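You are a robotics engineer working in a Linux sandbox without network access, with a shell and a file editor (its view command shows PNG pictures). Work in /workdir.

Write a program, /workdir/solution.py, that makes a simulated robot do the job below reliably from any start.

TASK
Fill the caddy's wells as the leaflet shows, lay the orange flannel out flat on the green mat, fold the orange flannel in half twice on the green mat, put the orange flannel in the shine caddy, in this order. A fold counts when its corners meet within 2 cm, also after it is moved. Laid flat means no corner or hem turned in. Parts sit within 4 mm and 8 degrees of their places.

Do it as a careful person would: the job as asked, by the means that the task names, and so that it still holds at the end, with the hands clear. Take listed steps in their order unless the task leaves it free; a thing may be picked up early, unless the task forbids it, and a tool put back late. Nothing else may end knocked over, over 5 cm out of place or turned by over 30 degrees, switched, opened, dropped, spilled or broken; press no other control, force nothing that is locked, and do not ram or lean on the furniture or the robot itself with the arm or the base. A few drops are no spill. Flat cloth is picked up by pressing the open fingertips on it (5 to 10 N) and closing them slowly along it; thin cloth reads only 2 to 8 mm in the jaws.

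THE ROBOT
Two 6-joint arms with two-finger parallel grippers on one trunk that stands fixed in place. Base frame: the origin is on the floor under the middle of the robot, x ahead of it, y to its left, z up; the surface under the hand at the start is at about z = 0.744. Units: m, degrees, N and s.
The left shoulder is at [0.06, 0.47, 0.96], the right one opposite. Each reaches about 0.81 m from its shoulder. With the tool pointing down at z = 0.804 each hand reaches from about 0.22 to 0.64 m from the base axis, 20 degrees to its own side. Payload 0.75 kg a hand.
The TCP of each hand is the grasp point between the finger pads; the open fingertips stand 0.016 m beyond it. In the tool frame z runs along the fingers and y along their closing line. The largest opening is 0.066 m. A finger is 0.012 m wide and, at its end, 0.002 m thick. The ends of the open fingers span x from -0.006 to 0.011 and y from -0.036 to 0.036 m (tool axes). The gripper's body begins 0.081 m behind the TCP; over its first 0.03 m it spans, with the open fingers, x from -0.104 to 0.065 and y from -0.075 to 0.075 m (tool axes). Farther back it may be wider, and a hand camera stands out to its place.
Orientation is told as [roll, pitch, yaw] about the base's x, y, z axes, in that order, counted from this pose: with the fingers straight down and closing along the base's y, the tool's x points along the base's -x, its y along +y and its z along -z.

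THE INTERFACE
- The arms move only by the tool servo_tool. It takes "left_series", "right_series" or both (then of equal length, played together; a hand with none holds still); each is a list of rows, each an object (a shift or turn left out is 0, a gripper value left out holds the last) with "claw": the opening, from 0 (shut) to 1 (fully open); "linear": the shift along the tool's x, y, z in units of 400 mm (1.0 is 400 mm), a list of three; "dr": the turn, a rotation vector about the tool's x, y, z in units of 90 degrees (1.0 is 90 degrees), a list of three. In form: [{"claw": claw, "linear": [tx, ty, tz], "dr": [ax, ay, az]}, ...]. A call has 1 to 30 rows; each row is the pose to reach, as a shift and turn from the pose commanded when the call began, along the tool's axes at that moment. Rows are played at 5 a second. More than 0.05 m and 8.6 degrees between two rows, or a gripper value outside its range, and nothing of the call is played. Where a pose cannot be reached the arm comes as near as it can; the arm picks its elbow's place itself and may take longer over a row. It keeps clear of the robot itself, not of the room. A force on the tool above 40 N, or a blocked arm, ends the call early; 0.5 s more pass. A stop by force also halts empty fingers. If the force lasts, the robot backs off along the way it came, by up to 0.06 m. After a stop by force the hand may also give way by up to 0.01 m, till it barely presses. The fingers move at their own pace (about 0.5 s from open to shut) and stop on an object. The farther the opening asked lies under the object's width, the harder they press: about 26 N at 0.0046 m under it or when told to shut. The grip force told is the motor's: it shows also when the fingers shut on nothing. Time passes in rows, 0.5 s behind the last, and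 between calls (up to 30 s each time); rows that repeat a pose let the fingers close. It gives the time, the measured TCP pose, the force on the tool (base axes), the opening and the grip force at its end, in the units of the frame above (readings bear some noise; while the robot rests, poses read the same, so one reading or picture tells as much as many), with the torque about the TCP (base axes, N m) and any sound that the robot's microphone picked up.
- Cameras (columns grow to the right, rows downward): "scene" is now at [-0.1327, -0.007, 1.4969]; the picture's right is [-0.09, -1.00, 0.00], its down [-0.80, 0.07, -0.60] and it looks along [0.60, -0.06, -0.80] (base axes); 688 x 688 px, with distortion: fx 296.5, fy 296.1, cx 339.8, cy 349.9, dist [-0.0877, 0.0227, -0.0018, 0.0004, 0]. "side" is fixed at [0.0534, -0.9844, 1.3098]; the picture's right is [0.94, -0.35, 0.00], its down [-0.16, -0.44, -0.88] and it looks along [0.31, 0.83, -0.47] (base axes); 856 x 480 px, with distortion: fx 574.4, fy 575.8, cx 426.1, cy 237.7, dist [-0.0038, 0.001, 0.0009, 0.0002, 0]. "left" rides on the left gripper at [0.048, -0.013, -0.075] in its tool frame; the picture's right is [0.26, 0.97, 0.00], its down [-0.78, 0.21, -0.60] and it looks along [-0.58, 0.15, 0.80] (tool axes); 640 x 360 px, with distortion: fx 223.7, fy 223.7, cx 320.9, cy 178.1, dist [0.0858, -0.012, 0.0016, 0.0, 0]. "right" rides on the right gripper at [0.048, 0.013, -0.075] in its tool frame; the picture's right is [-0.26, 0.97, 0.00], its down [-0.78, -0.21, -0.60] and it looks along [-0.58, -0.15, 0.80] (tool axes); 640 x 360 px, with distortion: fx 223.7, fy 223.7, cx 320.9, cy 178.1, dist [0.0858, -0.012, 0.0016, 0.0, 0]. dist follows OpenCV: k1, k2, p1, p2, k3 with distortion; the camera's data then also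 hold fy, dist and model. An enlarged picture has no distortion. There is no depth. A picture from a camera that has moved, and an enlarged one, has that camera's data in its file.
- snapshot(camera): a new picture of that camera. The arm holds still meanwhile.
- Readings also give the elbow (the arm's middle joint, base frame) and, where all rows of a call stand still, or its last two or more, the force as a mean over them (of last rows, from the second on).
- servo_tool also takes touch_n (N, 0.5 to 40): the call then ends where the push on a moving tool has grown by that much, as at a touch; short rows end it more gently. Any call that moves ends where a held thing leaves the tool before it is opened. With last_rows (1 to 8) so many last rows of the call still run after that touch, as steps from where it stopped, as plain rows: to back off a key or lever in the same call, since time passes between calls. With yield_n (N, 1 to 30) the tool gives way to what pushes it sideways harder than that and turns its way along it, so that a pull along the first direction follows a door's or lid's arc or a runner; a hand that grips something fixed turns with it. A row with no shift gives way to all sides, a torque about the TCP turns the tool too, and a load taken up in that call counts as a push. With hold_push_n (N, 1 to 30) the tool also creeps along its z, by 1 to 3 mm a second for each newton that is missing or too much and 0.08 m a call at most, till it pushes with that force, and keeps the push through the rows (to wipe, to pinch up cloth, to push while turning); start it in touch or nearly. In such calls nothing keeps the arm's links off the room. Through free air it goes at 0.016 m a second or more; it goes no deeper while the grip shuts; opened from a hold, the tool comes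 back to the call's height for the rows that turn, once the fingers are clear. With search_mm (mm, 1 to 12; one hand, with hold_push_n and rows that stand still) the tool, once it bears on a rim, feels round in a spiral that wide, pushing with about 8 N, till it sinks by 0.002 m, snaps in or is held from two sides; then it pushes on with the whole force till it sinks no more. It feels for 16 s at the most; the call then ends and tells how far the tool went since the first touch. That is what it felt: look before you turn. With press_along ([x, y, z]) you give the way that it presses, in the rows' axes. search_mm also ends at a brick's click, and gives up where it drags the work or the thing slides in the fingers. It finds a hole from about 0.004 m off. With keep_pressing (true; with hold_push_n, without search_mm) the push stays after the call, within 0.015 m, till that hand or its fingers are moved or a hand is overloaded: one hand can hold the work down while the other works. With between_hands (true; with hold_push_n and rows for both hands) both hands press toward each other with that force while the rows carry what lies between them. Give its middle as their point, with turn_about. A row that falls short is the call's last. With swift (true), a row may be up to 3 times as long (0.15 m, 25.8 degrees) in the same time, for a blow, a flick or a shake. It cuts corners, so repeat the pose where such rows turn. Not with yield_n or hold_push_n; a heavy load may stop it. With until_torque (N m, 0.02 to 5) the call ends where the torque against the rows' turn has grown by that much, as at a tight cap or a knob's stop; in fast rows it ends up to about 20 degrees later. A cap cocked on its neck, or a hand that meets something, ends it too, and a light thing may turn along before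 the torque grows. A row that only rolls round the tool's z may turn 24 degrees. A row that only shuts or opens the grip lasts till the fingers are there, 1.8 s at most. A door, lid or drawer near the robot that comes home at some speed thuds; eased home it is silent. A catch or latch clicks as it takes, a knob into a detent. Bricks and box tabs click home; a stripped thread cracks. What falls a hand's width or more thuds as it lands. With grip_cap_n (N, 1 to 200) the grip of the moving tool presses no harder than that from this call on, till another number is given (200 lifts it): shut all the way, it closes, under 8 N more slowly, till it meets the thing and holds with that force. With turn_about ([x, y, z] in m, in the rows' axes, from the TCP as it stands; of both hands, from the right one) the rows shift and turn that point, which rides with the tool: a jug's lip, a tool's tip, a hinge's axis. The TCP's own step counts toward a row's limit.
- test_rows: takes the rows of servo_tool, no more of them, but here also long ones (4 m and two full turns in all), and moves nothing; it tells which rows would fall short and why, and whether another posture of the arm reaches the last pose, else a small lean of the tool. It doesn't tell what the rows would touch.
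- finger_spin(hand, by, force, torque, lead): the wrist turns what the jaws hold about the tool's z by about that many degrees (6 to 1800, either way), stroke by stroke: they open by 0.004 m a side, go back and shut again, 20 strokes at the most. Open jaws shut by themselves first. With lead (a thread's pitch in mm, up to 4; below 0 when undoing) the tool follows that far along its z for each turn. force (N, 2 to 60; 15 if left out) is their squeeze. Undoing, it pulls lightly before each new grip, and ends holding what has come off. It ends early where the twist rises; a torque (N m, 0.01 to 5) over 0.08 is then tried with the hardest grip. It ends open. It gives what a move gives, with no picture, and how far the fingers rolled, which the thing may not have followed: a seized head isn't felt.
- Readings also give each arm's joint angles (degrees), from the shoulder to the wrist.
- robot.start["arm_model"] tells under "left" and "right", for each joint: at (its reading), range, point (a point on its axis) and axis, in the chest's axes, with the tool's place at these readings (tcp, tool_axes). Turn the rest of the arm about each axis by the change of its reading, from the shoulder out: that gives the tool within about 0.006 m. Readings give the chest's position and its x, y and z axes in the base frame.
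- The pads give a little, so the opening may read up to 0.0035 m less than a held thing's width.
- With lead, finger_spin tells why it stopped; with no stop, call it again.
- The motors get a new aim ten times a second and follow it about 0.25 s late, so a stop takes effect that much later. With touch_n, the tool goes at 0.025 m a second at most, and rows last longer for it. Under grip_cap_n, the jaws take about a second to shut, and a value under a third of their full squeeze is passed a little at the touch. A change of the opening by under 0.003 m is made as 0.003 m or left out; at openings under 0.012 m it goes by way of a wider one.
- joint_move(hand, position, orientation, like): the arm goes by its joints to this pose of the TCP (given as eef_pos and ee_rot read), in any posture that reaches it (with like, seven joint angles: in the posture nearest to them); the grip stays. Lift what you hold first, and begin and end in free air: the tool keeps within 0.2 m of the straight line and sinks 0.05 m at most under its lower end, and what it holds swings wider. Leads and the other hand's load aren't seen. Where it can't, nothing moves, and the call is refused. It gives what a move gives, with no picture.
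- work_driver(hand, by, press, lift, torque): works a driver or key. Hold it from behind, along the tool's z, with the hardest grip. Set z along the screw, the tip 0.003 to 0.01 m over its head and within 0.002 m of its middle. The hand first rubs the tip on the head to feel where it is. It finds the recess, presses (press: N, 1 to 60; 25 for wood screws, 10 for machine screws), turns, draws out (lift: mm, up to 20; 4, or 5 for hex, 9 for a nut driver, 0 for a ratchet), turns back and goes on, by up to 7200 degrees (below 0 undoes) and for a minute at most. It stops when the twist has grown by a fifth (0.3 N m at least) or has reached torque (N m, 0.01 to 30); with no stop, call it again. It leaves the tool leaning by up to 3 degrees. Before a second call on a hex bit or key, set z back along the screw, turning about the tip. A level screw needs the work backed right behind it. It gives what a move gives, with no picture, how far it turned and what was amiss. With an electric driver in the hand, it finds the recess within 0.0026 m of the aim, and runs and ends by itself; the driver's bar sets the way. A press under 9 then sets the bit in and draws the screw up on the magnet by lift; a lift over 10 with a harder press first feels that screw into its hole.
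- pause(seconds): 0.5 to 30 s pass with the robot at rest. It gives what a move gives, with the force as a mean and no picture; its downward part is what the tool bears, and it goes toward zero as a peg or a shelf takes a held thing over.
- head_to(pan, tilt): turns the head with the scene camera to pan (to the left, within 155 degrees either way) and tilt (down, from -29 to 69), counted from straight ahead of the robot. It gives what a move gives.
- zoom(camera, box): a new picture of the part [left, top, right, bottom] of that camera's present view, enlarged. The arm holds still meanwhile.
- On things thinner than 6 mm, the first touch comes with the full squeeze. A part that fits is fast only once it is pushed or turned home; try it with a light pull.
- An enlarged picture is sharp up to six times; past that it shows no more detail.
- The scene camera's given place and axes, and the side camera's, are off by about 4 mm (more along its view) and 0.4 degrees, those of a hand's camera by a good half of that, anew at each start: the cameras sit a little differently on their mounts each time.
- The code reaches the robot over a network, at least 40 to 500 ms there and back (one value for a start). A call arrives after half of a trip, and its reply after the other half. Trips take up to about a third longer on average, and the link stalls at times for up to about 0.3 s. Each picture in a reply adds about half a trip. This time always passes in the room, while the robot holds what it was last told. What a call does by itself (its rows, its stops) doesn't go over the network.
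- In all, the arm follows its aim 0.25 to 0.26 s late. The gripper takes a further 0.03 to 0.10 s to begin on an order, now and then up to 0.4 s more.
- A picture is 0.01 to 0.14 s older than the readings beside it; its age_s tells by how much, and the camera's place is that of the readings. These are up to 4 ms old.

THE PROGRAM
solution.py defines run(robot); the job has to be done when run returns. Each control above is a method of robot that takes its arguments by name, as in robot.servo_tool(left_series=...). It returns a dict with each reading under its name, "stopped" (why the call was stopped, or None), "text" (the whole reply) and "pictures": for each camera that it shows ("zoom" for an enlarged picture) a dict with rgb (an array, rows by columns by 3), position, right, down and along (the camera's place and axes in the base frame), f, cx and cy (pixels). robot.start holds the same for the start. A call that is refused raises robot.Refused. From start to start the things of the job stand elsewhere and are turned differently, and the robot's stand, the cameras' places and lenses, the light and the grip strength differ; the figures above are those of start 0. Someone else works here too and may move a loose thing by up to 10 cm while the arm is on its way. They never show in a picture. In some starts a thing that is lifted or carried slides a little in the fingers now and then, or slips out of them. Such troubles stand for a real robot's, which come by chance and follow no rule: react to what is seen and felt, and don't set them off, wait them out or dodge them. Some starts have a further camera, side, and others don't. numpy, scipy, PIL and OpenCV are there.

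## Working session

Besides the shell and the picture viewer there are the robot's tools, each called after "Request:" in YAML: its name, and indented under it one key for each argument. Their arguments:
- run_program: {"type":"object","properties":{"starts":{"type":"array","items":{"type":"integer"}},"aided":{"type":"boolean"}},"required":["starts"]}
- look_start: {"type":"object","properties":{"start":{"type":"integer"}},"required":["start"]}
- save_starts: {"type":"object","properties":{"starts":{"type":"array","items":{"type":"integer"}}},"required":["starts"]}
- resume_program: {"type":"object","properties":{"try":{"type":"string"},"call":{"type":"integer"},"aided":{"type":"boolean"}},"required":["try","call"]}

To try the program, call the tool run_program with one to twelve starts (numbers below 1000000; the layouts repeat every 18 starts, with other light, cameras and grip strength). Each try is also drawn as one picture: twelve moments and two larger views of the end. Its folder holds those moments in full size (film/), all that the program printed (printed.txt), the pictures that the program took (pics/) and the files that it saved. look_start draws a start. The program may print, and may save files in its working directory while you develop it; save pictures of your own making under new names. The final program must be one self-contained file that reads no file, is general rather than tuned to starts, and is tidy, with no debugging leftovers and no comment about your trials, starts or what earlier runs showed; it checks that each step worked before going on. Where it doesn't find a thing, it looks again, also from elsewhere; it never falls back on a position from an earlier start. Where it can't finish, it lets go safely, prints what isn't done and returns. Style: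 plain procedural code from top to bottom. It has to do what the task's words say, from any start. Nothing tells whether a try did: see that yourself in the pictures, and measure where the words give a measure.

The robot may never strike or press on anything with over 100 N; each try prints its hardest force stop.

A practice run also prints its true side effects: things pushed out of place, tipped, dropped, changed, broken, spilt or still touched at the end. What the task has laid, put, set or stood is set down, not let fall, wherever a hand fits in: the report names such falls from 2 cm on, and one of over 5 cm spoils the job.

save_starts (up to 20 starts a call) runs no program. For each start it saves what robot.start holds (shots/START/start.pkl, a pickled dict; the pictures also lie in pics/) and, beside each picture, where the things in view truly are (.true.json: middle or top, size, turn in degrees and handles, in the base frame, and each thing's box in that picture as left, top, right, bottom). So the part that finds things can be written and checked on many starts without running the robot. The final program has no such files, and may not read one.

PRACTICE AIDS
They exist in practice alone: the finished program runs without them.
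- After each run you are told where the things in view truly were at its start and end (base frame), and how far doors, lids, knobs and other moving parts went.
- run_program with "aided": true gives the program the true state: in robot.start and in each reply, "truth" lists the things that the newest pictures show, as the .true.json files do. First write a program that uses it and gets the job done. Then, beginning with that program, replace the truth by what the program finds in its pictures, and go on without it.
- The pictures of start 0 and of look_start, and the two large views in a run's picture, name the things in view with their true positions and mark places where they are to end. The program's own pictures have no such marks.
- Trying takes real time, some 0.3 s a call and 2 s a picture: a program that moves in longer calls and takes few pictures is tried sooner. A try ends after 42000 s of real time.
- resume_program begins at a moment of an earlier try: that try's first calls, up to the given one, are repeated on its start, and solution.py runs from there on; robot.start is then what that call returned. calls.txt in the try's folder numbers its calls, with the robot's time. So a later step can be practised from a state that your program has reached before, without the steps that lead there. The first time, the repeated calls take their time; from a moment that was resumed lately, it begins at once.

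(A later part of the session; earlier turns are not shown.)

```bash
cd /workdir && grep -E "HELD|WELL \[|over well|tried|seated|LEANING|STOPPED|SEEN|STAND" runs/119_start11/log.txt | cut -c1-170 | sed -n '17,60p'; tail -8 runs/119_start11/log.txt | cut -c1-150
```

```text
132 t172 tried 0.0023 right [ 0.3268 -0.222   0.7805] miss [-0.9 -0.7  2.2] [-0.3  0.   0.2] F [-1.9, -3.1, 11.2] w 0.0541 30.0
132 t172 seated 0.0023 right [ 0.3268 -0.222   0.7805] miss [-0.9 -0.7  2.2] [-0.3  0.   0.2] F [-1.9, -3.1, 11.2] w 0.0541 30.0
148 t193 SEEN wax tin 0 0.87 [ 0.3215 -0.0177  0.744 ] [0. 0. 1.] [0.325, -0.02, 0.757] 0
167 t217 HELD 0.006 0.83 0.70 [ 1.2 -0.6  0. ] 0.0539
167 t217 WELL [-0.1478  0.6779  0.    ] 43
171 t221 over well right [ 0.3274 -0.2213  0.7884] miss [-0.1  0.2  1. ] [ 0.1 -0.1  0.1] F [-4.5, -3.5, 2.3] w 0.0539 30.2
172 t223 tried 0.0021 right [ 0.329  -0.2205  0.7803] miss [1.5 0.9 2.5] [ 0.4 -0.4 -0. ] F [-0.5, -0.5, 12.8] w 0.0539 29.5
172 t223 seated 0.0021 right [ 0.329  -0.2205  0.7803] miss [1.5 0.9 2.5] [ 0.4 -0.4 -0. ] F [-0.5, -0.5, 12.8] w 0.0539 29.5
177 t229 STOPPED servo_tool stopped in row 4 (right hand): the held thing left the tool; the commanded pose is now the measured one
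183 t236 LEANING 0.53 [0.0023 0.0202 0.0235] 0
186 t242 LEANING 0.62 [-0.0015  0.017   0.0223] 0
201 t272 SEEN wax tin 0 0.36 [0.5569 0.4788 0.74  ] [0. 0. 1.] [0.309, -0.22, 0.767] 87
201 t272 SEEN wax tin 0 0.39 [0.5446 0.375  0.74  ] [ 0.9703 -0.2419  0.    ] [0.309, -0.22, 0.767] 87
202 t272 SEEN wax tin 1 0.24 [ 0.2946 -0.3665  0.759 ] [0. 0. 1.] [0.309, -0.22, 0.767] 87
202 t272 SEEN wax tin 1 0.65 [ 0.3036 -0.2173  0.74  ] [0.1392 0.9903 0.    ] [0.309, -0.22, 0.767] 87
202 t272 STAND UP right -0.6108652381980153 0
215 t308 STOPPED servo_tool stopped in row 5 (right hand): the held thing left the tool; the commanded pose is now the measured one
223 t317 SEEN wax tin 0 0.35 [0.5569 0.4789 0.74  ] [0. 0. 1.] [0.282, -0.208, 0.768] 87
223 t317 SEEN wax tin 0 0.41 [0.5446 0.375  0.74  ] [ 0.9781 -0.2079  0.    ] [0.282, -0.208, 0.768] 87
224 t317 SEEN wax tin 1 0.52 [ 0.2801 -0.2066  0.74  ] [0. 0. 1.] [0.282, -0.208, 0.768] 87
235 t341 SEEN wax tin 0 0.34 [0.5569 0.479  0.74  ] [0. 0. 1.] [0.282, -0.208, 0.768] 87
235 t341 SEEN wax tin 0 0.41 [0.5451 0.3748 0.74  ] [ 0.9703 -0.2419  0.    ] [0.282, -0.208, 0.768] 87
236 t341 SEEN wax tin 1 0.23 [ 0.2954 -0.367   0.759 ] [0. 0. 1.] [0.282, -0.208, 0.768] 87
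236 t341 SEEN wax tin 1 0.84 [ 0.2772 -0.2055  0.74  ] [-0.809   0.5878  0.    ] [0.282, -0.208, 0.768] 87
236 t341 STAND UP right 0.0 0
247 t378 SEEN wax tin 0 0.34 [0.5568 0.4789 0.74  ] [0. 0. 1.] [0.282, -0.208, 0.768] 87
247 t378 SEEN wax tin 0 0.40 [0.5446 0.375  0.74  ] [ 0.9703 -0.2419  0.    ] [0.282, -0.208, 0.768] 87
248 t378 SEEN wax tin 1 0.25 [ 0.2934 -0.3664  0.759 ] [0. 0. 1.] [0.282, -0.208, 0.768] 87
248 t378 SEEN wax tin 1 0.84 [ 0.2772 -0.2054  0.74  ] [-0.809   0.5878  0.    ] [0.282, -0.208, 0.768] 87
248 t378 STAND UP right 0.0 0
259 t414 SEEN wax tin 0 0.34 [0.5567 0.479  0.74  ] [0. 0. 1.] [0.282, -0.208, 0.768] 87
259 t414 SEEN wax tin 0 0.41 [0.5451 0.3748 0.74  ] [ 0.9703 -0.2419  0.    ] [0.282, -0.208, 0.768] 87
260 t414 SEEN wax tin 1 0.24 [ 0.2931 -0.3662  0.759 ] [0. 0. 1.] [0.282, -0.208, 0.768] 87
260 t414 SEEN wax tin 1 0.84 [ 0.2772 -0.2055  0.74  ] [-0.809   0.5878  0.    ] [0.282, -0.208, 0.768] 87
260 t414 STAND UP right 0.0 0
271 t449 SEEN wax tin 0 0.36 [0.5568 0.4789 0.74  ] [0. 0. 1.] [0.282, -0.208, 0.768] 87
271 t449 SEEN wax tin 0 0.41 [0.5446 0.375  0.74  ] [ 0.9703 -0.2419  0.    ] [0.282, -0.208, 0.768] 87
272 t449 SEEN wax tin 1 0.25 [ 0.2942 -0.3668  0.759 ] [0. 0. 1.] [0.282, -0.208, 0.768] 87
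272 t449 SEEN wax tin 1 0.83 [ 0.2772 -0.2055  0.74  ] [-0.809   0.5878  0.    ] [0.282, -0.208, 0.768] 87
272 t449 STAND UP right 0.0 0
283 t485 SEEN wax tin 0 0.35 [0.5569 0.4788 0.74  ] [0. 0. 1.] [0.282, -0.208, 0.768] 87
283 t485 SEEN wax tin 0 0.40 [0.5447 0.3749 0.74  ] [ 0.9703 -0.2419  0.    ] [0.282, -0.208, 0.768] 87
284 t485 SEEN wax tin 1 0.24 [ 0.2935 -0.3665  0.759 ] [0. 0. 1.] [0.282, -0.208, 0.768] 87
284 t485 SEEN wax tin 1 0.83 [ 0.2772 -0.2055  0.74  ] [-0.809   0.5878  0.    ] [0.282, -0.208, 0.768] 87
    ~^^^^^^^
  File "solution.py", line 2703, in run
    fill_wells()
    ~~~~~~~~~~^^
  File "solution.py", line 1464, in fill_wells
    raise Trouble("the wells could not all be filled")
<run_path>.Trouble: the wells could not all be filled
```

```bash
cd /workdir && cat dev/10_core.py
```

```text
"""Fills the shine caddy, lays the flannel flat, folds it twice and puts it in the caddy."""
import itertools
import math
import re

import cv2
import numpy as np
from scipy.ndimage import gaussian_filter1d, maximum_filter1d
from scipy.optimize import least_squares
from scipy.spatial.transform import Rotation

# ---------------------------------------------------------------- the robot

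HANDS = ("left", "right")
SIDE = {"left": 1.0, "right": -1.0}
SHOULDER = {hand: np.array([0.06, 0.47 * SIDE[hand], 0.96]) for hand in HANDS}
UPPER_ARM, FOREARM, WRIST_TO_TCP = 0.3058, 0.300, 0.1997
TIP = 0.016  # the fingertips beyond the TCP
FULL_OPENING = 0.066
JOINT_LOW = np.radians([-170, -85, 14, -150, 12, -165])
JOINT_HIGH = np.radians([170, 79.5, 160, 150, 120, 165])
JOINT_FRICTION = np.array([0.0031, 0.0139, 0.0120, 0.0032, 0.0041, 0.0071])  # rad of command lost to friction
JOINT_SOFTNESS = np.array([0.0, 0.029, 0.030, 0.045, 0.045, 0.056])  # rad of sag per unit of gravity load
JOINT_STIFFNESS = np.array([50.0, 300.0, 250.0, 12.0, 42.0, 12.0])  # N m for each rad
FINGERTIP = np.array([0.003, 0.0, TIP])  # midway between the ends of the fingers, in tool axes
PLATFORM_X, PLATFORM_Z = 0.18, 0.83  # front edge and top of the robot's stand
UP = np.array([0.0, 0.0, 1.0])
FINGERS_DOWN = np.diag([-1.0, 1.0, -1.0])

# What the program knows: the robot, its last readings, its calibration and the places of things.
state = {}


class Trouble(Exception):
    """A step could not be done."""


# ---------------------------------------------------------------- geometry

def unit(v):
    return v / max(np.linalg.norm(v), 1e-12)


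def turn(vector):
    return Rotation.from_rotvec(vector).as_matrix()


def turn_between(start, end):
    """The rotation vector, in base axes, that takes one set of axes to another."""
    return Rotation.from_matrix(end @ start.T).as_rotvec()


def at_height(point, z):
    return np.array([point[0], point[1], z])


def heading(angle):
    return np.array([math.cos(angle), math.sin(angle), 0.0])


def bearing(vector):
    return math.atan2(vector[1], vector[0])


def wrapped(angle, period=2 * math.pi):
    return (angle + period / 2) % period - period / 2


def from_frame(frame, points):
    """Base coordinates of points given in a level frame (x, y, yaw)."""
    return np.asarray(points, float) @ turn(UP * frame[2]).T + [frame[0], frame[1], 0.0]


def to_frame(frame, points):
    return (np.asarray(points, float) - [frame[0], frame[1], 0.0]) @ turn(UP * frame[2])


# ---------------------------------------------------------------- kinematics

def joints_of(hand, position, axes):
    """The six joint angles that give a TCP pose, with the elbow up."""
    reach = position - WRIST_TO_TCP * axes[:, 2] - SHOULDER[hand]
    out, length = unit(at_height(reach, 0.0)), np.linalg.norm(reach)
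    across = np.array([-out[1], out[0], 0.0])
    cosine = (UPPER_ARM ** 2 + length ** 2 - FOREARM ** 2) / (2 * UPPER_ARM * length)
    rise = math.atan2(reach[2], reach @ out) + math.acos(min(cosine, 1.0))
    forearm = unit(reach - UPPER_ARM * (math.cos(rise) * out + math.sin(rise) * UP))
    hinge = unit(np.cross(forearm, axes[:, 2]))
    return np.array([
        bearing(out), math.pi / 2 - rise, rise - math.atan2(forearm[2], forearm @ out),
        math.atan2(np.cross(across, hinge) @ forearm, across @ hinge),
        math.acos(np.clip(forearm @ axes[:, 2], -1, 1)),
        math.atan2(np.cross(hinge, axes[:, 1]) @ axes[:, 2], hinge @ axes[:, 1])])


def arm_shape(hand, q):
    """Elbow, wrist, wrist hinge axis and tool axes for six joint angles."""
    out = heading(q[0])
    across = np.array([-out[1], out[0], 0.0])
    elbow = SHOULDER[hand] + UPPER_ARM * (math.sin(q[1]) * out + math.cos(q[1]) * UP)
    forearm = math.sin(q[1] + q[2]) * out + math.cos(q[1] + q[2]) * UP
    hinge = math.cos(q[3]) * across + math.sin(q[3]) * np.cross(forearm, across)
    z = math.cos(q[4]) * forearm + math.sin(q[4]) * np.cross(hinge, forearm)
    y = math.cos(q[5]) * hinge + math.sin(q[5]) * np.cross(z, hinge)
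    return elbow, elbow + FOREARM * forearm, hinge, np.array([np.cross(y, z), y, z]).T


def pose_of(hand, q):
    _, wrist, _, axes = arm_shape(hand, q)
    return wrist + WRIST_TO_TCP * axes[:, 2], axes


def gravity_load(hand, q):
    """The pull of the arm's weight on each joint, as a lever length."""
    elbow, wrist, hinge, axes = arm_shape(hand, q)
    tcp = wrist + WRIST_TO_TCP * axes[:, 2]
    out, shoulder = heading(q[0]), SHOULDER[hand]
    hand_moment = np.cross(tcp - wrist - 0.04 * axes[:, 0], -UP)
    return np.array([0.0, (elbow + tcp - 2 * shoulder) @ out, (0.7 * wrist + 0.3 * tcp - elbow) @ out,
                     hand_moment @ unit(wrist - elbow), hand_moment @ hinge, hand_moment @ axes[:, 2]])


def joint_error(hand, q, errors):
    """How far the joints truly stand beyond their readings."""
    load = gravity_load(hand, q)
    return errors[:6] + errors[6:12] * load + errors[12:18] * np.tanh(load / 0.01)


def true_pose(hand, q, errors):
    position, axes = pose_of(hand, q + joint_error(hand, q, errors))
    return position + errors[18:21] + axes @ errors[21:24], axes


def readings_for(hand, position, axes):
    """The joint readings at which the tool truly has this pose."""
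    errors = state["errors"][hand]
    q = joints_of(hand, position - errors[18:21] - axes @ errors[21:24], axes)
    return q - joint_error(hand, q - errors[:6], errors)


def within_reach(hand, position, axes):
    q = readings_for(hand, position, axes)
    return bool(np.all(q > JOINT_LOW) and np.all(q < JOINT_HIGH))


def tool_axes(facing, lean=np.zeros(3)):
    """Fingers down with the camera looking along a bearing, then the tips swung toward lean (rad)."""
    return turn(np.cross(lean, UP)) @ turn(UP * facing) @ FINGERS_DOWN


def attitude(axes):
    """The facing and the lean of these tool axes."""
    lean = math.acos(min(-axes[2, 2], 1.0)) * unit(at_height(axes[:, 2], 0.0))
    return bearing(turn(np.cross(UP, lean)) @ -axes[:, 0]), lean


def outward(hand, position):
    return unit(at_height(position - SHOULDER[hand], 0.0))


# ---------------------------------------------------------------- moving

def command(name, **arguments):
    reply = getattr(state["robot"], name)(**arguments)
    if "left_eef_pos" in reply:
        state["readings"] = reply
    return reply


def read_pose(hand):
    readings = state["readings"]
    axes = Rotation.from_euler("xyz", readings[hand + "_ee_rot"], degrees=True).as_matrix() @ FINGERS_DOWN
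    return np.array(readings[hand + "_eef_pos"]), axes


def read_joints(hand):
    return joints_of(hand, *read_pose(hand))


def hand_pose(hand):
    """Where the tool truly is."""
    return true_pose(hand, read_joints(hand), state["errors"][hand])


def opening(hand):
    return state["readings"][hand + "_grip_width"]


def give(hand, q):
    """How far each joint gives way for each newton that pushes the fingertips up."""
    heights = [(position + axes @ FINGERTIP)[2] for position, axes in (pose_of(hand, q + step) for step in 1e-5 * np.eye(7, 6))]
    return (np.array(heights[:6]) - heights[6]) / 1e-5 / JOINT_STIFFNESS


def motor_aim(hand, q, going):
    """The pose to command so that the soft joints, going this way, come to rest at readings q."""
    aim = q - JOINT_SOFTNESS * gravity_load(hand, q) + JOINT_FRICTION * going + state["trim"][hand]
    return pose_of(hand, aim - state["push"][hand] * give(hand, q) if state["push"][hand] else aim)


def play(aims, claws=None, **options):
    """Plays lists of commanded poses, for one hand or both, in one call."""
    series = {}
    for hand, poses in aims.items():
        origin, frame = state["aim"][hand]
        rows = [{"linear": (frame.T @ (position - origin) / 0.4).tolist(),
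                 "dr": (frame.T @ turn_between(frame, axes) / (math.pi / 2)).tolist()} for position, axes in poses]
        for row, claw in zip(rows, (claws or {}).get(hand, [])):
            row["claw"] = float(np.clip(claw, 0.0, 1.0))
        series[hand + "_series"] = rows
    reply = command("servo_tool", **series, **options)
    short = re.search(r"hand out of reach.*?row (\d+)", reply["text"])
    for hand, poses in aims.items():
        state["aim"][hand] = poses[int(short[1]) - 1 if short else -1]
        if reply["stopped"]:
            take_stock(hand)
        elif short:
            state["goal"][hand] = hand_pose(hand)
            state["astray"].add(hand)
    return dict(reply, stopped=reply["stopped"] or short)


def take_stock(hand):
    """Takes the pose that the readings tell as the goal, after a call that ended at a place of its own."""
    state["goal"][hand] = hand_pose(hand)
    state["going"][hand], state["push"][hand] = np.zeros(6), 0.0
    state["aim"][hand] = motor_aim(hand, read_joints(hand), 0.0)
    state["astray"].add(hand)


def blend(hand, start, end, share, swing):
    """A pose between two others: on the straight line, or swinging round the shoulder.

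    The wrist rolls the way that its range allows, which is not always the shorter one."""
    first, last = start[0] - SHOULDER[hand], end[0] - SHOULDER[hand]
    angle = wrapped(bearing(last) - bearing(first))
    (facing, lean), (end_facing, end_lean) = attitude(start[1]), attitude(end[1])
    roll = wrapped(end_facing - bearing(last)) - wrapped(facing - bearing(first))
    swung, whole = turn(UP * angle * share * swing), turn(-UP * angle * swing)
    return (SHOULDER[hand] + swung @ (first + share * (whole @ last - first)),
            tool_axes(facing + share * (angle + roll), swung @ (lean + share * (whole @ end_lean - lean))))


def follow(paths, step=0.03, swing=False, jaws=None, widths=None, **options):
    """Takes the hands together through lists of true poses, at most step metres a row.

    With jaws, their opening changes evenly to that width on the way; widths gives an opening for each row."""
    aims = {hand: [] for hand in paths}
    for leg in range(len(next(iter(paths.values())))):
        ends = {hand: (state["goal"][hand], path[leg]) for hand, path in paths.items()}
        count = 1
        for hand, (start, end) in ends.items():
            middle = blend(hand, start, end, 0.5, swing)
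            for a, b in ((start, middle), (middle, end)):
                count = max(count, math.ceil(2 * np.linalg.norm(b[0] - a[0]) / step - 1e-6),
                            math.ceil(2 * np.linalg.norm(turn_between(a[1], b[1])) / 0.11))
        for hand, (start, end) in ends.items():
            last = readings_for(hand, *start)
            for row in range(1, count + 1):
                q = readings_for(hand, *blend(hand, start, end, row / count, swing))
                state["going"][hand] = np.clip(state["going"][hand] + (q - last) / 0.002, -1, 1)
                aims[hand].append(motor_aim(hand, q, state["going"][hand]))
                last = q
            state["goal"][hand] = end
    aims = short_rows(aims)
    rows = len(next(iter(aims.values())))
    claws = {} if jaws is None else {hand: claw_ramp(hand, jaws, rows) for hand in aims}
    if widths is not None:
        claws = {hand: np.r_[widths, [widths[-1]] * rows][:rows] / FULL_OPENING for hand in aims}
    for first in range(0, rows, 30):
        reply = play({hand: poses[first:first + 30] for hand, poses in aims.items()},
                     {hand: ramp[first:first + 30] for hand, ramp in claws.items()}, **options)
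        if reply["stopped"]:
            break
    return reply


def claw_ramp(hand, width, rows):
    return np.linspace(opening(hand), width, rows + 1)[1:] / FULL_OPENING


def short_rows(aims):
    """Splits the rows that would be too long to be played."""
    split = {hand: [] for hand in aims}
    for row in range(len(next(iter(aims.values())))):
        ends = {hand: (poses[row - 1] if row else state["aim"][hand], poses[row]) for hand, poses in aims.items()}
        count = math.ceil(max(max(np.linalg.norm(b[0] - a[0]) / 0.049, np.linalg.norm(turn_between(a[1], b[1])) / 0.147,
                                  1.0) for a, b in ends.values()))
        for hand, (start, end) in ends.items():
            split[hand] += [blend(hand, start, end, (k + 1) / count, False) for k in range(count)]
    return split


def move(hand, position, axes=None, **options):
    return follow({hand: [(position, state["goal"][hand][1] if axes is None else axes)]}, **options)


def settle(hands, tolerance=0.001, tries=4):
    """Nudges the joints until the hands rest at their goals, within a tolerance or one for each axis."""
    for _ in range(tries):
        aims = {}
        for hand in hands:
            if np.linalg.norm((hand_pose(hand)[0] - state["goal"][hand][0]) / tolerance) > 1:
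                wanted = readings_for(hand, *state["goal"][hand])
                miss = wanted - read_joints(hand)
                miss[np.abs(miss) < 0.0006] = 0.0
                reverse = miss * state["going"][hand] < 0
                state["trim"][hand] = np.clip(state["trim"][hand] + np.where(reverse, 0.5, 1.0) * miss, -0.04, 0.04)
                state["going"][hand] = np.where(miss != 0, np.sign(miss) * np.where(reverse, 0.7, 1.0),
                                                state["going"][hand])
                aims[hand] = [motor_aim(hand, wanted, state["going"][hand])]
        if not aims:
            break
        play(short_rows(aims))


def set_jaws(widths, rows=1, **options):
    """Opens or closes the jaws of some hands to the given widths, over so many rows."""
    claws = {hand: claw_ramp(hand, width, rows) for hand, width in widths.items()}
    return play({hand: [state["aim"][hand]] * rows for hand in widths}, claws, **options)


def reset_aim(hand):
    """Commands the present goal outright, so that the commanded pose is known again. Only in free air."""
    state["trim"][hand] = np.zeros(6)
    position, axes = motor_aim(hand, readings_for(hand, *state["goal"][hand]), state["going"][hand])
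    angles = Rotation.from_matrix(axes @ FINGERS_DOWN).as_euler("xyz", degrees=True)
    try:
        command("joint_move", hand=hand, position=position.tolist(), orientation=angles.tolist(),
                like=state["readings"][hand + "_joint angles"])
        state["aim"][hand] = (position, axes)
        state["astray"].discard(hand)
    except state["robot"].Refused:
        take_stock(hand)


def park(hands):
    """Lifts the hands and swings them aside, out of the scene camera's view of the bench."""
    paths = {}
    for hand in hands:
        position, axes = state["goal"][hand]
        state["trim"][hand] = np.zeros(6)
        out = outward(hand, position)
        span = min((position - SHOULDER[hand]) @ out, 0.4)
        facing = math.radians(35) * SIDE[hand]
        rest = at_height(SHOULDER[hand] + 0.27 * heading(facing), 1.06)
        if np.linalg.norm(position - rest) > 0.08:
            paths[hand] = [(at_height(SHOULDER[hand] + span * out, 1.0), tool_axes(bearing(out))),
                           (rest, tool_axes(facing))]
    if paths:
        follow(paths, step=0.04, swing=True)
    for hand in sorted(state["astray"] & set(hands)):
        reset_aim(hand)


# ---------------------------------------------------------------- cameras

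def camera_axes(view):
    return np.array([view["right"], view["down"], view["along"]]).T


def placed(view, position, axes):
    return dict(view, position=position, right=axes[:, 0], down=axes[:, 1], along=axes[:, 2])


def project(view, points):
    local = (np.asarray(points, float) - view["position"]) @ camera_axes(view)
    depth = np.maximum(local[..., 2], 1e-3)
    x, y = np.clip(local[..., 0] / depth, -2, 2), np.clip(local[..., 1] / depth, -2, 2)
    k1, k2, p1, p2, k3 = view.get("dist", np.zeros(5))
    r2 = x * x + y * y
    scale = 1 + r2 * (k1 + r2 * (k2 + r2 * k3))
    u = x * scale + 2 * p1 * x * y + p2 * (r2 + 2 * x * x)
    v = y * scale + p1 * (r2 + 2 * y * y) + 2 * p2 * x * y
    return np.stack([view["f"] * u + view["cx"], view.get("fy", view["f"]) * v + view["cy"]], -1)


def sight_lines(view, pixels):
    matrix = np.array([[view["f"], 0, view["cx"]], [0, view.get("fy", view["f"]), view["cy"]], [0, 0, 1]])
    flat = cv2.undistortPoints(np.array(pixels, float).reshape(-1, 1, 2), matrix,
                               np.array(view.get("dist", np.zeros(5)), float))[:, 0]
    return np.c_[flat, np.ones(len(flat))] @ camera_axes(view).T


def on_level(view, pixels, z):
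    """Where the lines of sight through pixels meet a level plane."""
    lines = sight_lines(view, pixels)
    return view["position"] + lines * ((z - view["position"][2]) / lines[:, 2])[:, None]


def sample(image, pixels):
    """Values of a picture at pixels; zero outside it."""
    shape = pixels.shape[:-1]
    flat = pixels.reshape(-1, 2).astype(np.float32)
    grid = np.resize(flat, (-(-max(len(flat), 1) // 1024), 1024, 2))
    values = cv2.remap(image, grid, None, cv2.INTER_LINEAR)
    return values.reshape((-1,) + image.shape[2:])[:len(flat)].reshape(shape + image.shape[2:])


def level_grid(low, high, cell, z):
    xs, ys = np.meshgrid(np.arange(low[0], high[0], cell), np.arange(low[1], high[1], cell), indexing="ij")
    return np.stack([xs, ys, np.full_like(xs, z)], -1)


def corrected_scene(view, errors):
    return placed(view, view["position"] + errors[:3], turn(errors[3:6]) @ camera_axes(view))


def scene_view():
    view = command("snapshot", camera="scene")["pictures"]["scene"]
    state["lens"] = view
    return corrected_scene(view, state["scene errors"])


def scene_zoom(points):
    """An enlarged picture from the scene camera that holds these points."""
    pixels = project(corrected_scene(state["lens"], state["scene errors"]), points)
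    size = np.array(state["lens"]["rgb"].shape[1::-1], float)
    half = min(max(np.ptp(pixels, axis=0).max() / 2, size[0] / 12), size.min() / 2)
    middle = np.clip((pixels.min(0) + pixels.max(0)) / 2, half, size - half)
    view = command("zoom", camera="scene", box=np.r_[middle - half, middle + half].tolist())["pictures"]["zoom"]
    return corrected_scene(view, state["scene errors"])


def corrected_hand(view, errors):
    position, axes = true_pose(view["hand"], view["joints"], errors)
    mount, mount_axes = state["mount"][view["hand"]]
    mount, mount_axes = mount + errors[24:27], turn(errors[27:30]) @ mount_axes
    return dict(placed(view, position + axes @ mount, axes @ mount_axes), mount=(mount, mount_axes),
                tool=(position, axes))


def in_tool_frame(view):
    return placed(view, *view["mount"])


def hand_view(hand, box=None):
    """A picture from a hand's camera, or an enlarged part of it."""
    if box is None:
        view = command("snapshot", camera=hand)["pictures"][hand]
    else:
        view = command("zoom", camera=hand, box=[float(v) for v in box])["pictures"]["zoom"]
    mount, mount_axes = state["mount"][hand]
    axes = Rotation.from_matrix(camera_axes(view) @ mount_axes.T).as_matrix()
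    view = dict(view, hand=hand, opening=opening(hand), joints=joints_of(hand, view["position"] - axes @ mount, axes))
    return corrected_hand(view, state["errors"][hand])


def begin(robot):
    state.update(robot=robot, readings=robot.start, lens=robot.start["pictures"]["scene"], goal={}, going={}, aim={},
                 mount={}, errors={hand: np.zeros(30) for hand in HANDS}, trim={hand: np.zeros(6) for hand in HANDS})
    state["scene errors"], state["push"], state["astray"] = np.zeros(6), {hand: 0.0 for hand in HANDS}, set()
    for hand in HANDS:
        view, (position, axes) = robot.start["pictures"][hand], read_pose(hand)
        state["mount"][hand] = (axes.T @ (view["position"] - position),
                                Rotation.from_matrix(axes.T @ camera_axes(view)).as_matrix())
        take_stock(hand)
        reset_aim(hand)
```

```bash
cd /workdir && cat dev/20_survey.py | sed -n 1,368p
```

```text
# ---------------------------------------------------------------- the mat and the caddy

BENCH_Z, MAT_Z, TRAY_Z, DECK_Z, WALL_Z = 0.740, 0.744, 0.746, 0.759, 0.770
MAT_HALF = 0.18
CADDY_HALF = np.array([0.1475, 0.125])
DECK_BACK = -0.06  # where the deck with the wells meets the tray, along the caddy
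WELLS = np.array([[-0.1025, 0.083], [-0.1025, 0.020], [-0.1025, -0.037], [-0.1025, -0.095]])
WELL_RADII = np.array([0.029, 0.015, 0.023, 0.0175])
BENCH_LOW, BENCH_HIGH = (0.17, -0.75), (0.85, 0.80)  # the part of the bench that is searched


def log_colours(view, blur=0.8):
    return np.log(cv2.GaussianBlur(view["rgb"].astype(np.float32), (0, 0), blur) + 6)


def patches(mask, smallest):
    """The connected parts of a mask, largest first."""
    count, labels, stats, _ = cv2.connectedComponentsWithStats(mask.astype(np.uint8), connectivity=4)
    order = sorted(range(1, count), key=lambda k: -stats[k, cv2.CC_STAT_AREA])
    return [labels == k for k in order if stats[k, cv2.CC_STAT_AREA] >= smallest]


def opened(mask, size):
    kernel = cv2.getStructuringElement(cv2.MORPH_ELLIPSE, (size, size))
    return cv2.morphologyEx(mask.astype(np.uint8), cv2.MORPH_OPEN, kernel) > 0


def filled(mask):
    outlines, _ = cv2.findContours(mask.astype(np.uint8), cv2.RETR_EXTERNAL, cv2.CHAIN_APPROX_SIMPLE)
    return cv2.drawContours(np.zeros(mask.shape, np.uint8), outlines, -1, 1, cv2.FILLED) > 0


def bench_colour(colours):
    """The most common pale, nearly grey colour among these."""
    colours = colours.reshape(-1, 3)
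    grey = colours[(np.ptp(colours, axis=1) < 0.3) & (colours.mean(1) > np.median(colours.mean(1)) - 0.1)]
    return np.median(grey, axis=0)


def bench_seen(view):
    """The colour of the grey bench in a wide view."""
    pixels = project(view, level_grid((PLATFORM_X + 0.06, BENCH_LOW[1]), BENCH_HIGH, 0.005, BENCH_Z).reshape(-1, 3))
    return bench_colour(sample(log_colours(view), pixels[sample(free_of_fingers(view), pixels) > 0.99]))


def spot_mat(view):
    """The rough frame of the mat: a dark green square of the right size, whose near edge may be hidden."""
    cell = 0.003
    grid = level_grid(BENCH_LOW, BENCH_HIGH, cell, MAT_Z)
    colours = sample(log_colours(view), project(view, grid))
    tint = colours - bench_colour(colours)
    green = tint[..., 1] - (tint[..., 0] + tint[..., 2]) / 2
    for patch in patches(opened((tint.mean(-1) < -0.25) & (green > 0.045), 5), 0.05 / cell ** 2):
        points = grid[patch]
        yaw = wrapped(math.radians(cv2.minAreaRect(points[:, :2].astype(np.float32))[2]), math.pi / 2)
        low, high = np.percentile(to_frame((0, 0, yaw), points), [0.5, 99.5], axis=0)
        if abs(high[1] - low[1] - 2 * MAT_HALF) < 0.04:
            middle = from_frame((0, 0, yaw), [high[0] - MAT_HALF, (low[1] + high[1]) / 2, 0])
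            return np.array([middle[0], middle[1], yaw])
    return None


def spot_caddy(view, mat):
    """The rough frame of the caddy: a wooden oblong of the right size beside the mat. Its near edge may be hidden."""
    cell = 0.003
    grid = level_grid(BENCH_LOW, BENCH_HIGH, cell, DECK_Z)
    colours = sample(log_colours(view), project(view, grid))
    tint = colours - bench_colour(colours)
    wood = np.where((tint[..., 0] - tint[..., 1] > 0.15) & (tint[..., 0] - tint[..., 2] < 1.0), 1.0, -1.0)
    wood = np.float32(wood * (grid[..., 0] > hidden_before(view)))
    best, found = 0.4, None
    for yaw in np.radians(np.arange(-30, 31, 2)):
        offsets = level_grid((-70 * cell,) * 2, (70.5 * cell,) * 2, cell, 0.0)
        beyond = (np.abs(to_frame((0, 0, yaw), offsets)[..., :2]) - CADDY_HALF - (0.011, 0.008)).max(-1)
        pattern = (-np.sign(beyond) * (np.abs(beyond) < 0.015)).astype(np.float32)
        scores = cv2.filter2D(wood, -1, pattern / np.abs(pattern).sum(), borderType=cv2.BORDER_CONSTANT)
        scores *= np.linalg.norm(grid[..., :2] - mat[:2], axis=-1) < 0.47
        if scores.max() > best:
            best, found = scores.max(), np.r_[grid.reshape(-1, 3)[scores.argmax(), :2], yaw]
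    return found


def box_outline(view, frame, half, top, count):
    """Points and outward normals, in its frame, along the outline that a low box shows against the bench."""
    eye = to_frame(frame, view["position"])
    points, normals = [], []
    for axis, sign in ((0, 1), (0, -1), (1, 1), (1, -1)):
        side = np.zeros((count, 3))
        side[:, axis] = sign * half[axis]
        side[:, 1 - axis] = np.linspace(-0.94, 0.94, count) * half[1 - axis]
        side[:, 2] = BENCH_Z if sign * eye[axis] > half[axis] else top(side)
        points.append(side)
        normals.append(np.tile(sign * np.eye(3)[axis], (count, 1)))
    return np.concatenate(points), np.concatenate(normals)


def ring(radius, count):
    normals = np.array([heading(angle) for angle in np.linspace(0, 2 * math.pi, count, endpoint=False)])
    return radius * normals, normals


def well_outlines(numbers):
    rings = [ring(WELL_RADII[k], 28) for k in numbers]
    return (np.concatenate([points + np.r_[WELLS[k], DECK_Z] for k, (points, _) in zip(numbers, rings)]),
            np.concatenate([normals for _, normals in rings]))


# Points that enclose a finger, in tool axes, with y counted outward from its gripping face.
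FINGER = np.array([[0.0095, -0.0015, 0.017], [-0.003, -0.0015, 0.017], [0.0095, 0.004, 0.017], [0.019, 0.026, -0.030],
                   [0.027, 0.025, -0.046], [0.025, 0.026, -0.058], [0.024, -0.001, -0.050], [-0.024, -0.001, -0.056],
                   [-0.024, 0.045, -0.060], [0.010, 0.045, -0.060]])


def free_of_fingers(view):
    """A mask of the pixels that the camera's own hand does not cover."""
    mask = np.ones(view["rgb"].shape[:2], np.float32)
    mask[:2], mask[-2:], mask[:, :2], mask[:, -2:] = 0, 0, 0, 0
    if "hand" in view:
        for sign in (1, -1):
            pixels = project(in_tool_frame(view), (FINGER + [0, view["opening"] / 2, 0]) * [1, sign, 1])
            cv2.fillConvexPoly(mask, cv2.convexHull(np.round(pixels).astype(np.int32)), 0)
    return mask


def find_edges(view, points, normals, reach, strength, free, tangents=None):
    """Searches across each outline point for its edge. Gives the points found, their pixels and pixel normals."""
    colours = view.setdefault("colours", None)
    if colours is None:
        colours = view["colours"] = log_colours(view)
    tangents = np.cross(normals, UP) if tangents is None else tangents
    pixels = project(view, points)
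    along = project(view, points + 0.0005 * tangents) - pixels
    across = along[:, ::-1] * [-1, 1] / (np.linalg.norm(along, axis=1, keepdims=True) + 1e-9)
    across *= np.sign(((project(view, points + 0.0005 * normals) - pixels) * across).sum(1, keepdims=True))
    offsets = np.arange(-reach - 2.0, reach + 2.1, 0.5)
    line = pixels[:, None] + offsets[None, :, None] * across[:, None]
    values, usable = sample(colours, line), sample(free, line) > 0.99
    usable = usable[:, :-8] & usable[:, 8:]
    scores = strength(values[:, :-8], values[:, 8:]) * usable
    steps = np.linalg.norm(np.exp(values[:, 5:-3]) - np.exp(values[:, 3:-5]), axis=-1) * (scores > 0)
    best = (steps * scores)[:, 1:-1].argmax(1) + 1
    before, peak, after = (steps[np.arange(len(points)), best + k] for k in (-1, 0, 1))
    shift = offsets[4:-4][best] + 0.25 * (before - after) / np.minimum(before - 2 * peak + after, -1e-6)
    ahead = (points - view["position"]) @ view["along"] > 0.02
    good = ahead & (np.minimum(before, after) > 0) & (peak >= np.maximum(before, after)) & usable[:, len(offsets) // 2 - 4]
    return good, (pixels + shift[:, None] * across)[good], across[good]


def edge_misses(view, points, pixels, normals):
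    return ((project(view, points) - pixels) * normals).sum(1)


def mat_edges(view, frame, reach, free):
    inside = project(view, from_frame(frame, level_grid((-0.14, -0.14), (0.15, 0.15), 0.01, MAT_Z).reshape(-1, 3)))
    inside = inside[sample(free, inside) > 0.99]
    if len(inside) < 10:
        return np.zeros((0, 3)), np.zeros((0, 2)), np.zeros((0, 2))
    mat = np.median(sample(log_colours(view), inside), axis=0)

    def strength(inner, outer):
        tint = inner - mat
        like_mat = (np.ptp(tint, axis=-1) < 0.14) & (tint[..., 0] - tint[..., 1] < 0.075) & (np.abs(tint.mean(-1)) < 0.5)
        step = outer - inner
        like_bench = (np.ptp(step, axis=-1) < 0.4) & ((outer - mat).mean(-1) < 0.95)
        return np.clip(step.mean(-1) - 0.1, 0, 0.3) * like_mat * like_bench

    points, normals = box_outline(view, frame, (MAT_HALF, MAT_HALF), lambda side: MAT_Z, 36)
    shown = from_frame(frame, points)[:, 0] > hidden_before(view)
    points, normals = points[shown], normals[shown]
    good, pixels, across = find_edges(view, from_frame(frame, points), from_frame((0, 0, frame[2]), normals), reach,
                                      strength, free)
    return points[good], pixels, across


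def hidden_before(view, z=BENCH_Z):
    """What lies at this height and nearer than this x is hidden from the camera by the robot's stand."""
    eye = view["position"]
    beyond = (PLATFORM_X - eye[0]) * (PLATFORM_Z - z) / max(eye[2] - PLATFORM_Z, 0.01)
    return PLATFORM_X + np.maximum(beyond, 0.0) + 0.012


def well_to_wood(inner, outer):
    return np.clip(outer[..., 0] - inner[..., 0] - 0.15, 0, 0.4) * (outer[..., 0] - outer[..., 2] > 0.25)


def caddy_edges(view, frame, reach, free, wells):
    def wood_to_bench(inner, outer):
        step = outer - inner
        return np.clip(step[..., 2] - step[..., 0] - 0.25, 0, 0.4) * (step[..., 2] > 0.1)

    parts = [(box_outline(view, frame, CADDY_HALF, lambda side: np.where(side[:, 0] > DECK_BACK, WALL_Z, DECK_Z), 26),
              wood_to_bench)]
    if wells:
        parts.append((well_outlines(wells), well_to_wood))
    found = []
    for (points, normals), strength in parts:
        good, pixels, across = find_edges(view, from_frame(frame, points), from_frame((0, 0, frame[2]), normals),
                                          reach, strength, free)
        found.append((points[good], pixels, across))
    return [np.concatenate(column) for column in zip(*found)]


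def corners_of(frame, half, z):
    return from_frame(frame, [[a * half[0], b * half[1], z] for a, b in ((1, 1), (-1, 1), (-1, -1), (1, -1))])


def survey():
    """Finds the mat and the caddy, and from their shapes the errors of the scene camera's given place."""
    for attempt in range(3):
        view = scene_view()
        mat = spot_mat(view)
        caddy = None if mat is None else spot_caddy(view, mat)
        if caddy is not None:
            break
        command("head_to", pan=(-12.0, 12.0, 0.0)[attempt], tilt=55.0)
    else:
        raise Trouble("the mat or the caddy was not found")
    views = [scene_zoom(corners_of(mat, (MAT_HALF + 0.03, MAT_HALF + 0.03), MAT_Z)),
             scene_zoom(corners_of(caddy, CADDY_HALF + 0.03, DECK_Z))]
    fit_survey(views, mat, caddy)


def fit_survey(views, mat, caddy):
    spread = np.r_[[0.005] * 3, [0.007] * 3]
    guess = np.r_[np.zeros(6), mat, caddy]
    for reach in (22, 10, 5, 4):
        marks = []
        for view in views:
            seen, free = corrected_scene(view, guess[:6]), free_of_fingers(view)
            marks.append((view, mat_edges(seen, guess[6:9], reach, free),
                          caddy_edges(seen, guess[9:], reach, free, range(4) if reach < 20 else ())))

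        def misses(x):
            return np.concatenate([edge_misses(corrected_scene(view, x[:6]), from_frame(frame, points), pixels, normals)
                                   for view, *both in marks
                                   for frame, (points, pixels, normals) in zip((x[6:9], x[9:]), both)]
                                  + [3 * x[:6] / spread])

        fit = least_squares(misses, guess, loss="soft_l1", f_scale=max(0.7, reach / 8), x_scale=0.005)
        guess = fit.x
    state["scene errors"], state["mat"], state["caddy"] = guess[:6], guess[6:9], guess[9:]
    return fit.fun[:-6]


def fit_caddy(view, frame, wells):
    """The frame of the caddy that fits its edges in a picture, or None."""
    for reach in (22, 10, 5, 4):
        points, pixels, normals = caddy_edges(view, frame, reach, free_of_fingers(view), wells if reach < 20 else ())
        if len(points) < 15:
            return None
        fit = least_squares(lambda x: edge_misses(view, from_frame(x, points), pixels, normals), frame, loss="soft_l1",
                            f_scale=max(0.7, reach / 8), x_scale=0.005)
        frame = fit.x
    return frame if np.sum(np.abs(fit.fun) < 1.5) > 30 else None


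def find_caddy(wells):
    """Finds the caddy anew, given the numbers of its empty wells, and gives an enlarged picture of it."""
    for attempt in range(3):
        wide = scene_view()
        state["bench"], rough = bench_seen(wide), spot_caddy(wide, state["mat"])
        if rough is not None:
            view = scene_zoom(corners_of(rough, CADDY_HALF + 0.03, DECK_Z + 0.01))
            found = fit_caddy(view, rough, wells)
            if found is not None:
                state["caddy"] = found
                return view
    raise Trouble("the caddy was not found")


# ---------------------------------------------------------------- calibrating the arms

# Poses from which each hand's camera sees the mat and the caddy: x and y from the mat's middle, z, facing, lean.
LOOKOUTS = {
    "left": [(0.03, 0.30, 0.92, -10, 0), (-0.11, 0.32, 0.93, -40, 5), (0.0, 0.15, 0.89, -100, 10),
             (-0.03, 0.12, 0.90, -70, 5), (-0.20, 0.15, 0.91, -80, 25), (0.03, -0.08, 0.92, -60, 25),
             (-0.10, -0.07, 0.95, -30, 10), (-0.11, 0.01, 0.89, 30, 30)],
    "right": [(-0.10, -0.38, 0.89, 30, -5), (0.05, -0.41, 0.91, 110, 25), (-0.14, -0.16, 0.89, 100, 0),
              (0.0, 0.0, 0.90, 110, 10), (-0.07, -0.10, 0.89, 50, 10), (-0.03, 0.02, 0.94, 10, 0),
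              (-0.03, 0.0, 0.90, -35, 10), (-0.12, -0.19, 0.89, -20, 25)]}


def lookout(hand, x, y, z, facing, lean):
    position = from_frame(state["mat"], [x, y, z])
    position[0] = max(position[0], PLATFORM_X + 0.05)
    out = outward(hand, position)
    axes = tool_axes(state["mat"][2] + math.radians(facing), out * math.radians(lean))
    for _ in range(30):
        if not within_reach(hand, position + 0.02 * out, axes):
            position = position - 0.01 * out
    return position, axes


# The outline of each open fingertip as the right hand's camera sees it, in the plane of the tips (tool x and y).
TIP_OUTLINES = ([(0.0028, 0.0454), (0.0074, 0.0333), (0.0073, 0.0319), (-0.0025, 0.0317), (-0.0161, 0.0363)],
                [(0.0030, -0.0513), (0.0073, -0.0349), (0.0073, -0.0334), (-0.0020, -0.0332), (-0.0139, -0.0410)])


def tip_edges(view, reach):
    """Edge marks on the open fingertips, which show how the camera sits on its mount."""
    def dark_to_light(inner, outer):
        return np.clip((outer - inner).mean(-1) - 0.4, 0, 0.3)

    points, normals = [], []
    for outline in TIP_OUTLINES:
        corners = np.array([[x, -y * SIDE[view["hand"]], TIP] for x, y in outline])
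        inside = corners[[0, 2, 3, 4]].mean(0) + [0, 0.003 * np.sign(corners[0, 1]), 0]
        for a, b in ((0, 1), (2, 3), (3, 4)):
            normal = unit(np.cross(corners[b] - corners[a], UP))
            for share in np.linspace(0.25, 0.75, 4):
                points.append(corners[a] + share * (corners[b] - corners[a]))
                normals.append(normal * np.sign(normal @ (points[-1] - inside)))
    points = np.array(points)
    good, pixels, across = find_edges(in_tool_frame(view), points, np.array(normals), reach, dark_to_light,
                                      np.ones(view["rgb"].shape[:2], np.float32))
    return points[good], pixels, across


# Expected sizes of: joint offsets, give under load, backlash, shift of the arm's foot, of the tool, of the camera,
# and turn of the camera.
ERROR_SPREAD = np.r_[[0.03] * 6, 1e-4, 0.01, 0.01, 0.03, 0.03, 0.03, [1e-4] * 3, [0.004] * 3, [0.004] * 3, [0.001] * 3,
                     [0.0025] * 3, [0.003] * 3]


def fit_arm(views):
    """The errors of an arm's readings, from its camera's views of the mat, the caddy and its own fingertips."""
    guess = np.zeros(30)
    for reach in (34, 22, 12, 7, 4, 3):
        marks = []
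        for view in views:
            seen = corrected_hand(view, guess * ERROR_SPREAD)
            free = free_of_fingers(seen)
            mat, caddy = mat_edges(seen, state["mat"], reach, free), caddy_edges(seen, state["caddy"], reach, free,
                                                                                 range(4) if reach < 8 else ())
            marks.append((view, (np.r_[from_frame(state["mat"], mat[0]), from_frame(state["caddy"], caddy[0])],
                                 np.r_[mat[1], caddy[1]], np.r_[mat[2], caddy[2]]), tip_edges(seen, min(reach, 9))))

        def misses(x):
            rows = [2 * x]
            for view, bench, tips in marks:
                seen = corrected_hand(view, x * ERROR_SPREAD)
                rows += [edge_misses(seen, *bench), edge_misses(in_tool_frame(seen), *tips)]
            return np.concatenate(rows)

        fit = least_squares(misses, guess, loss="soft_l1" if reach > 20 else "cauchy", f_scale=max(1.5, reach / 5),
                            ftol=1e-4, max_nfev=25)
        guess = fit.x
    return guess * ERROR_SPREAD, fit.fun[30:]


def calibrate(hand):
    """Shows the mat and the caddy to a hand's camera from several poses and learns where the hand truly is."""
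    views = []
    for attempt in range(3):
        for number, (x, y, z, facing, lean) in enumerate(LOOKOUTS[hand]):
            position, axes = lookout(hand, x, y, z + 0.02 * attempt, facing + 7 * attempt, lean)
            if number == 0:
                move(hand, at_height(position, 1.0), axes, step=0.045, swing=True)
            move(hand, position, axes, step=0.04, swing=True)
            views.append(hand_view(hand))
        errors, misses = fit_arm(views)
        if np.sum(np.abs(misses) < 1.5) > max(0.7 * len(misses), 45 * len(views)):
            state["errors"][hand] = errors
            state["goal"][hand] = hand_pose(hand)
            return
    raise Trouble(f"the {hand} hand's camera did not see the mat well enough")
```

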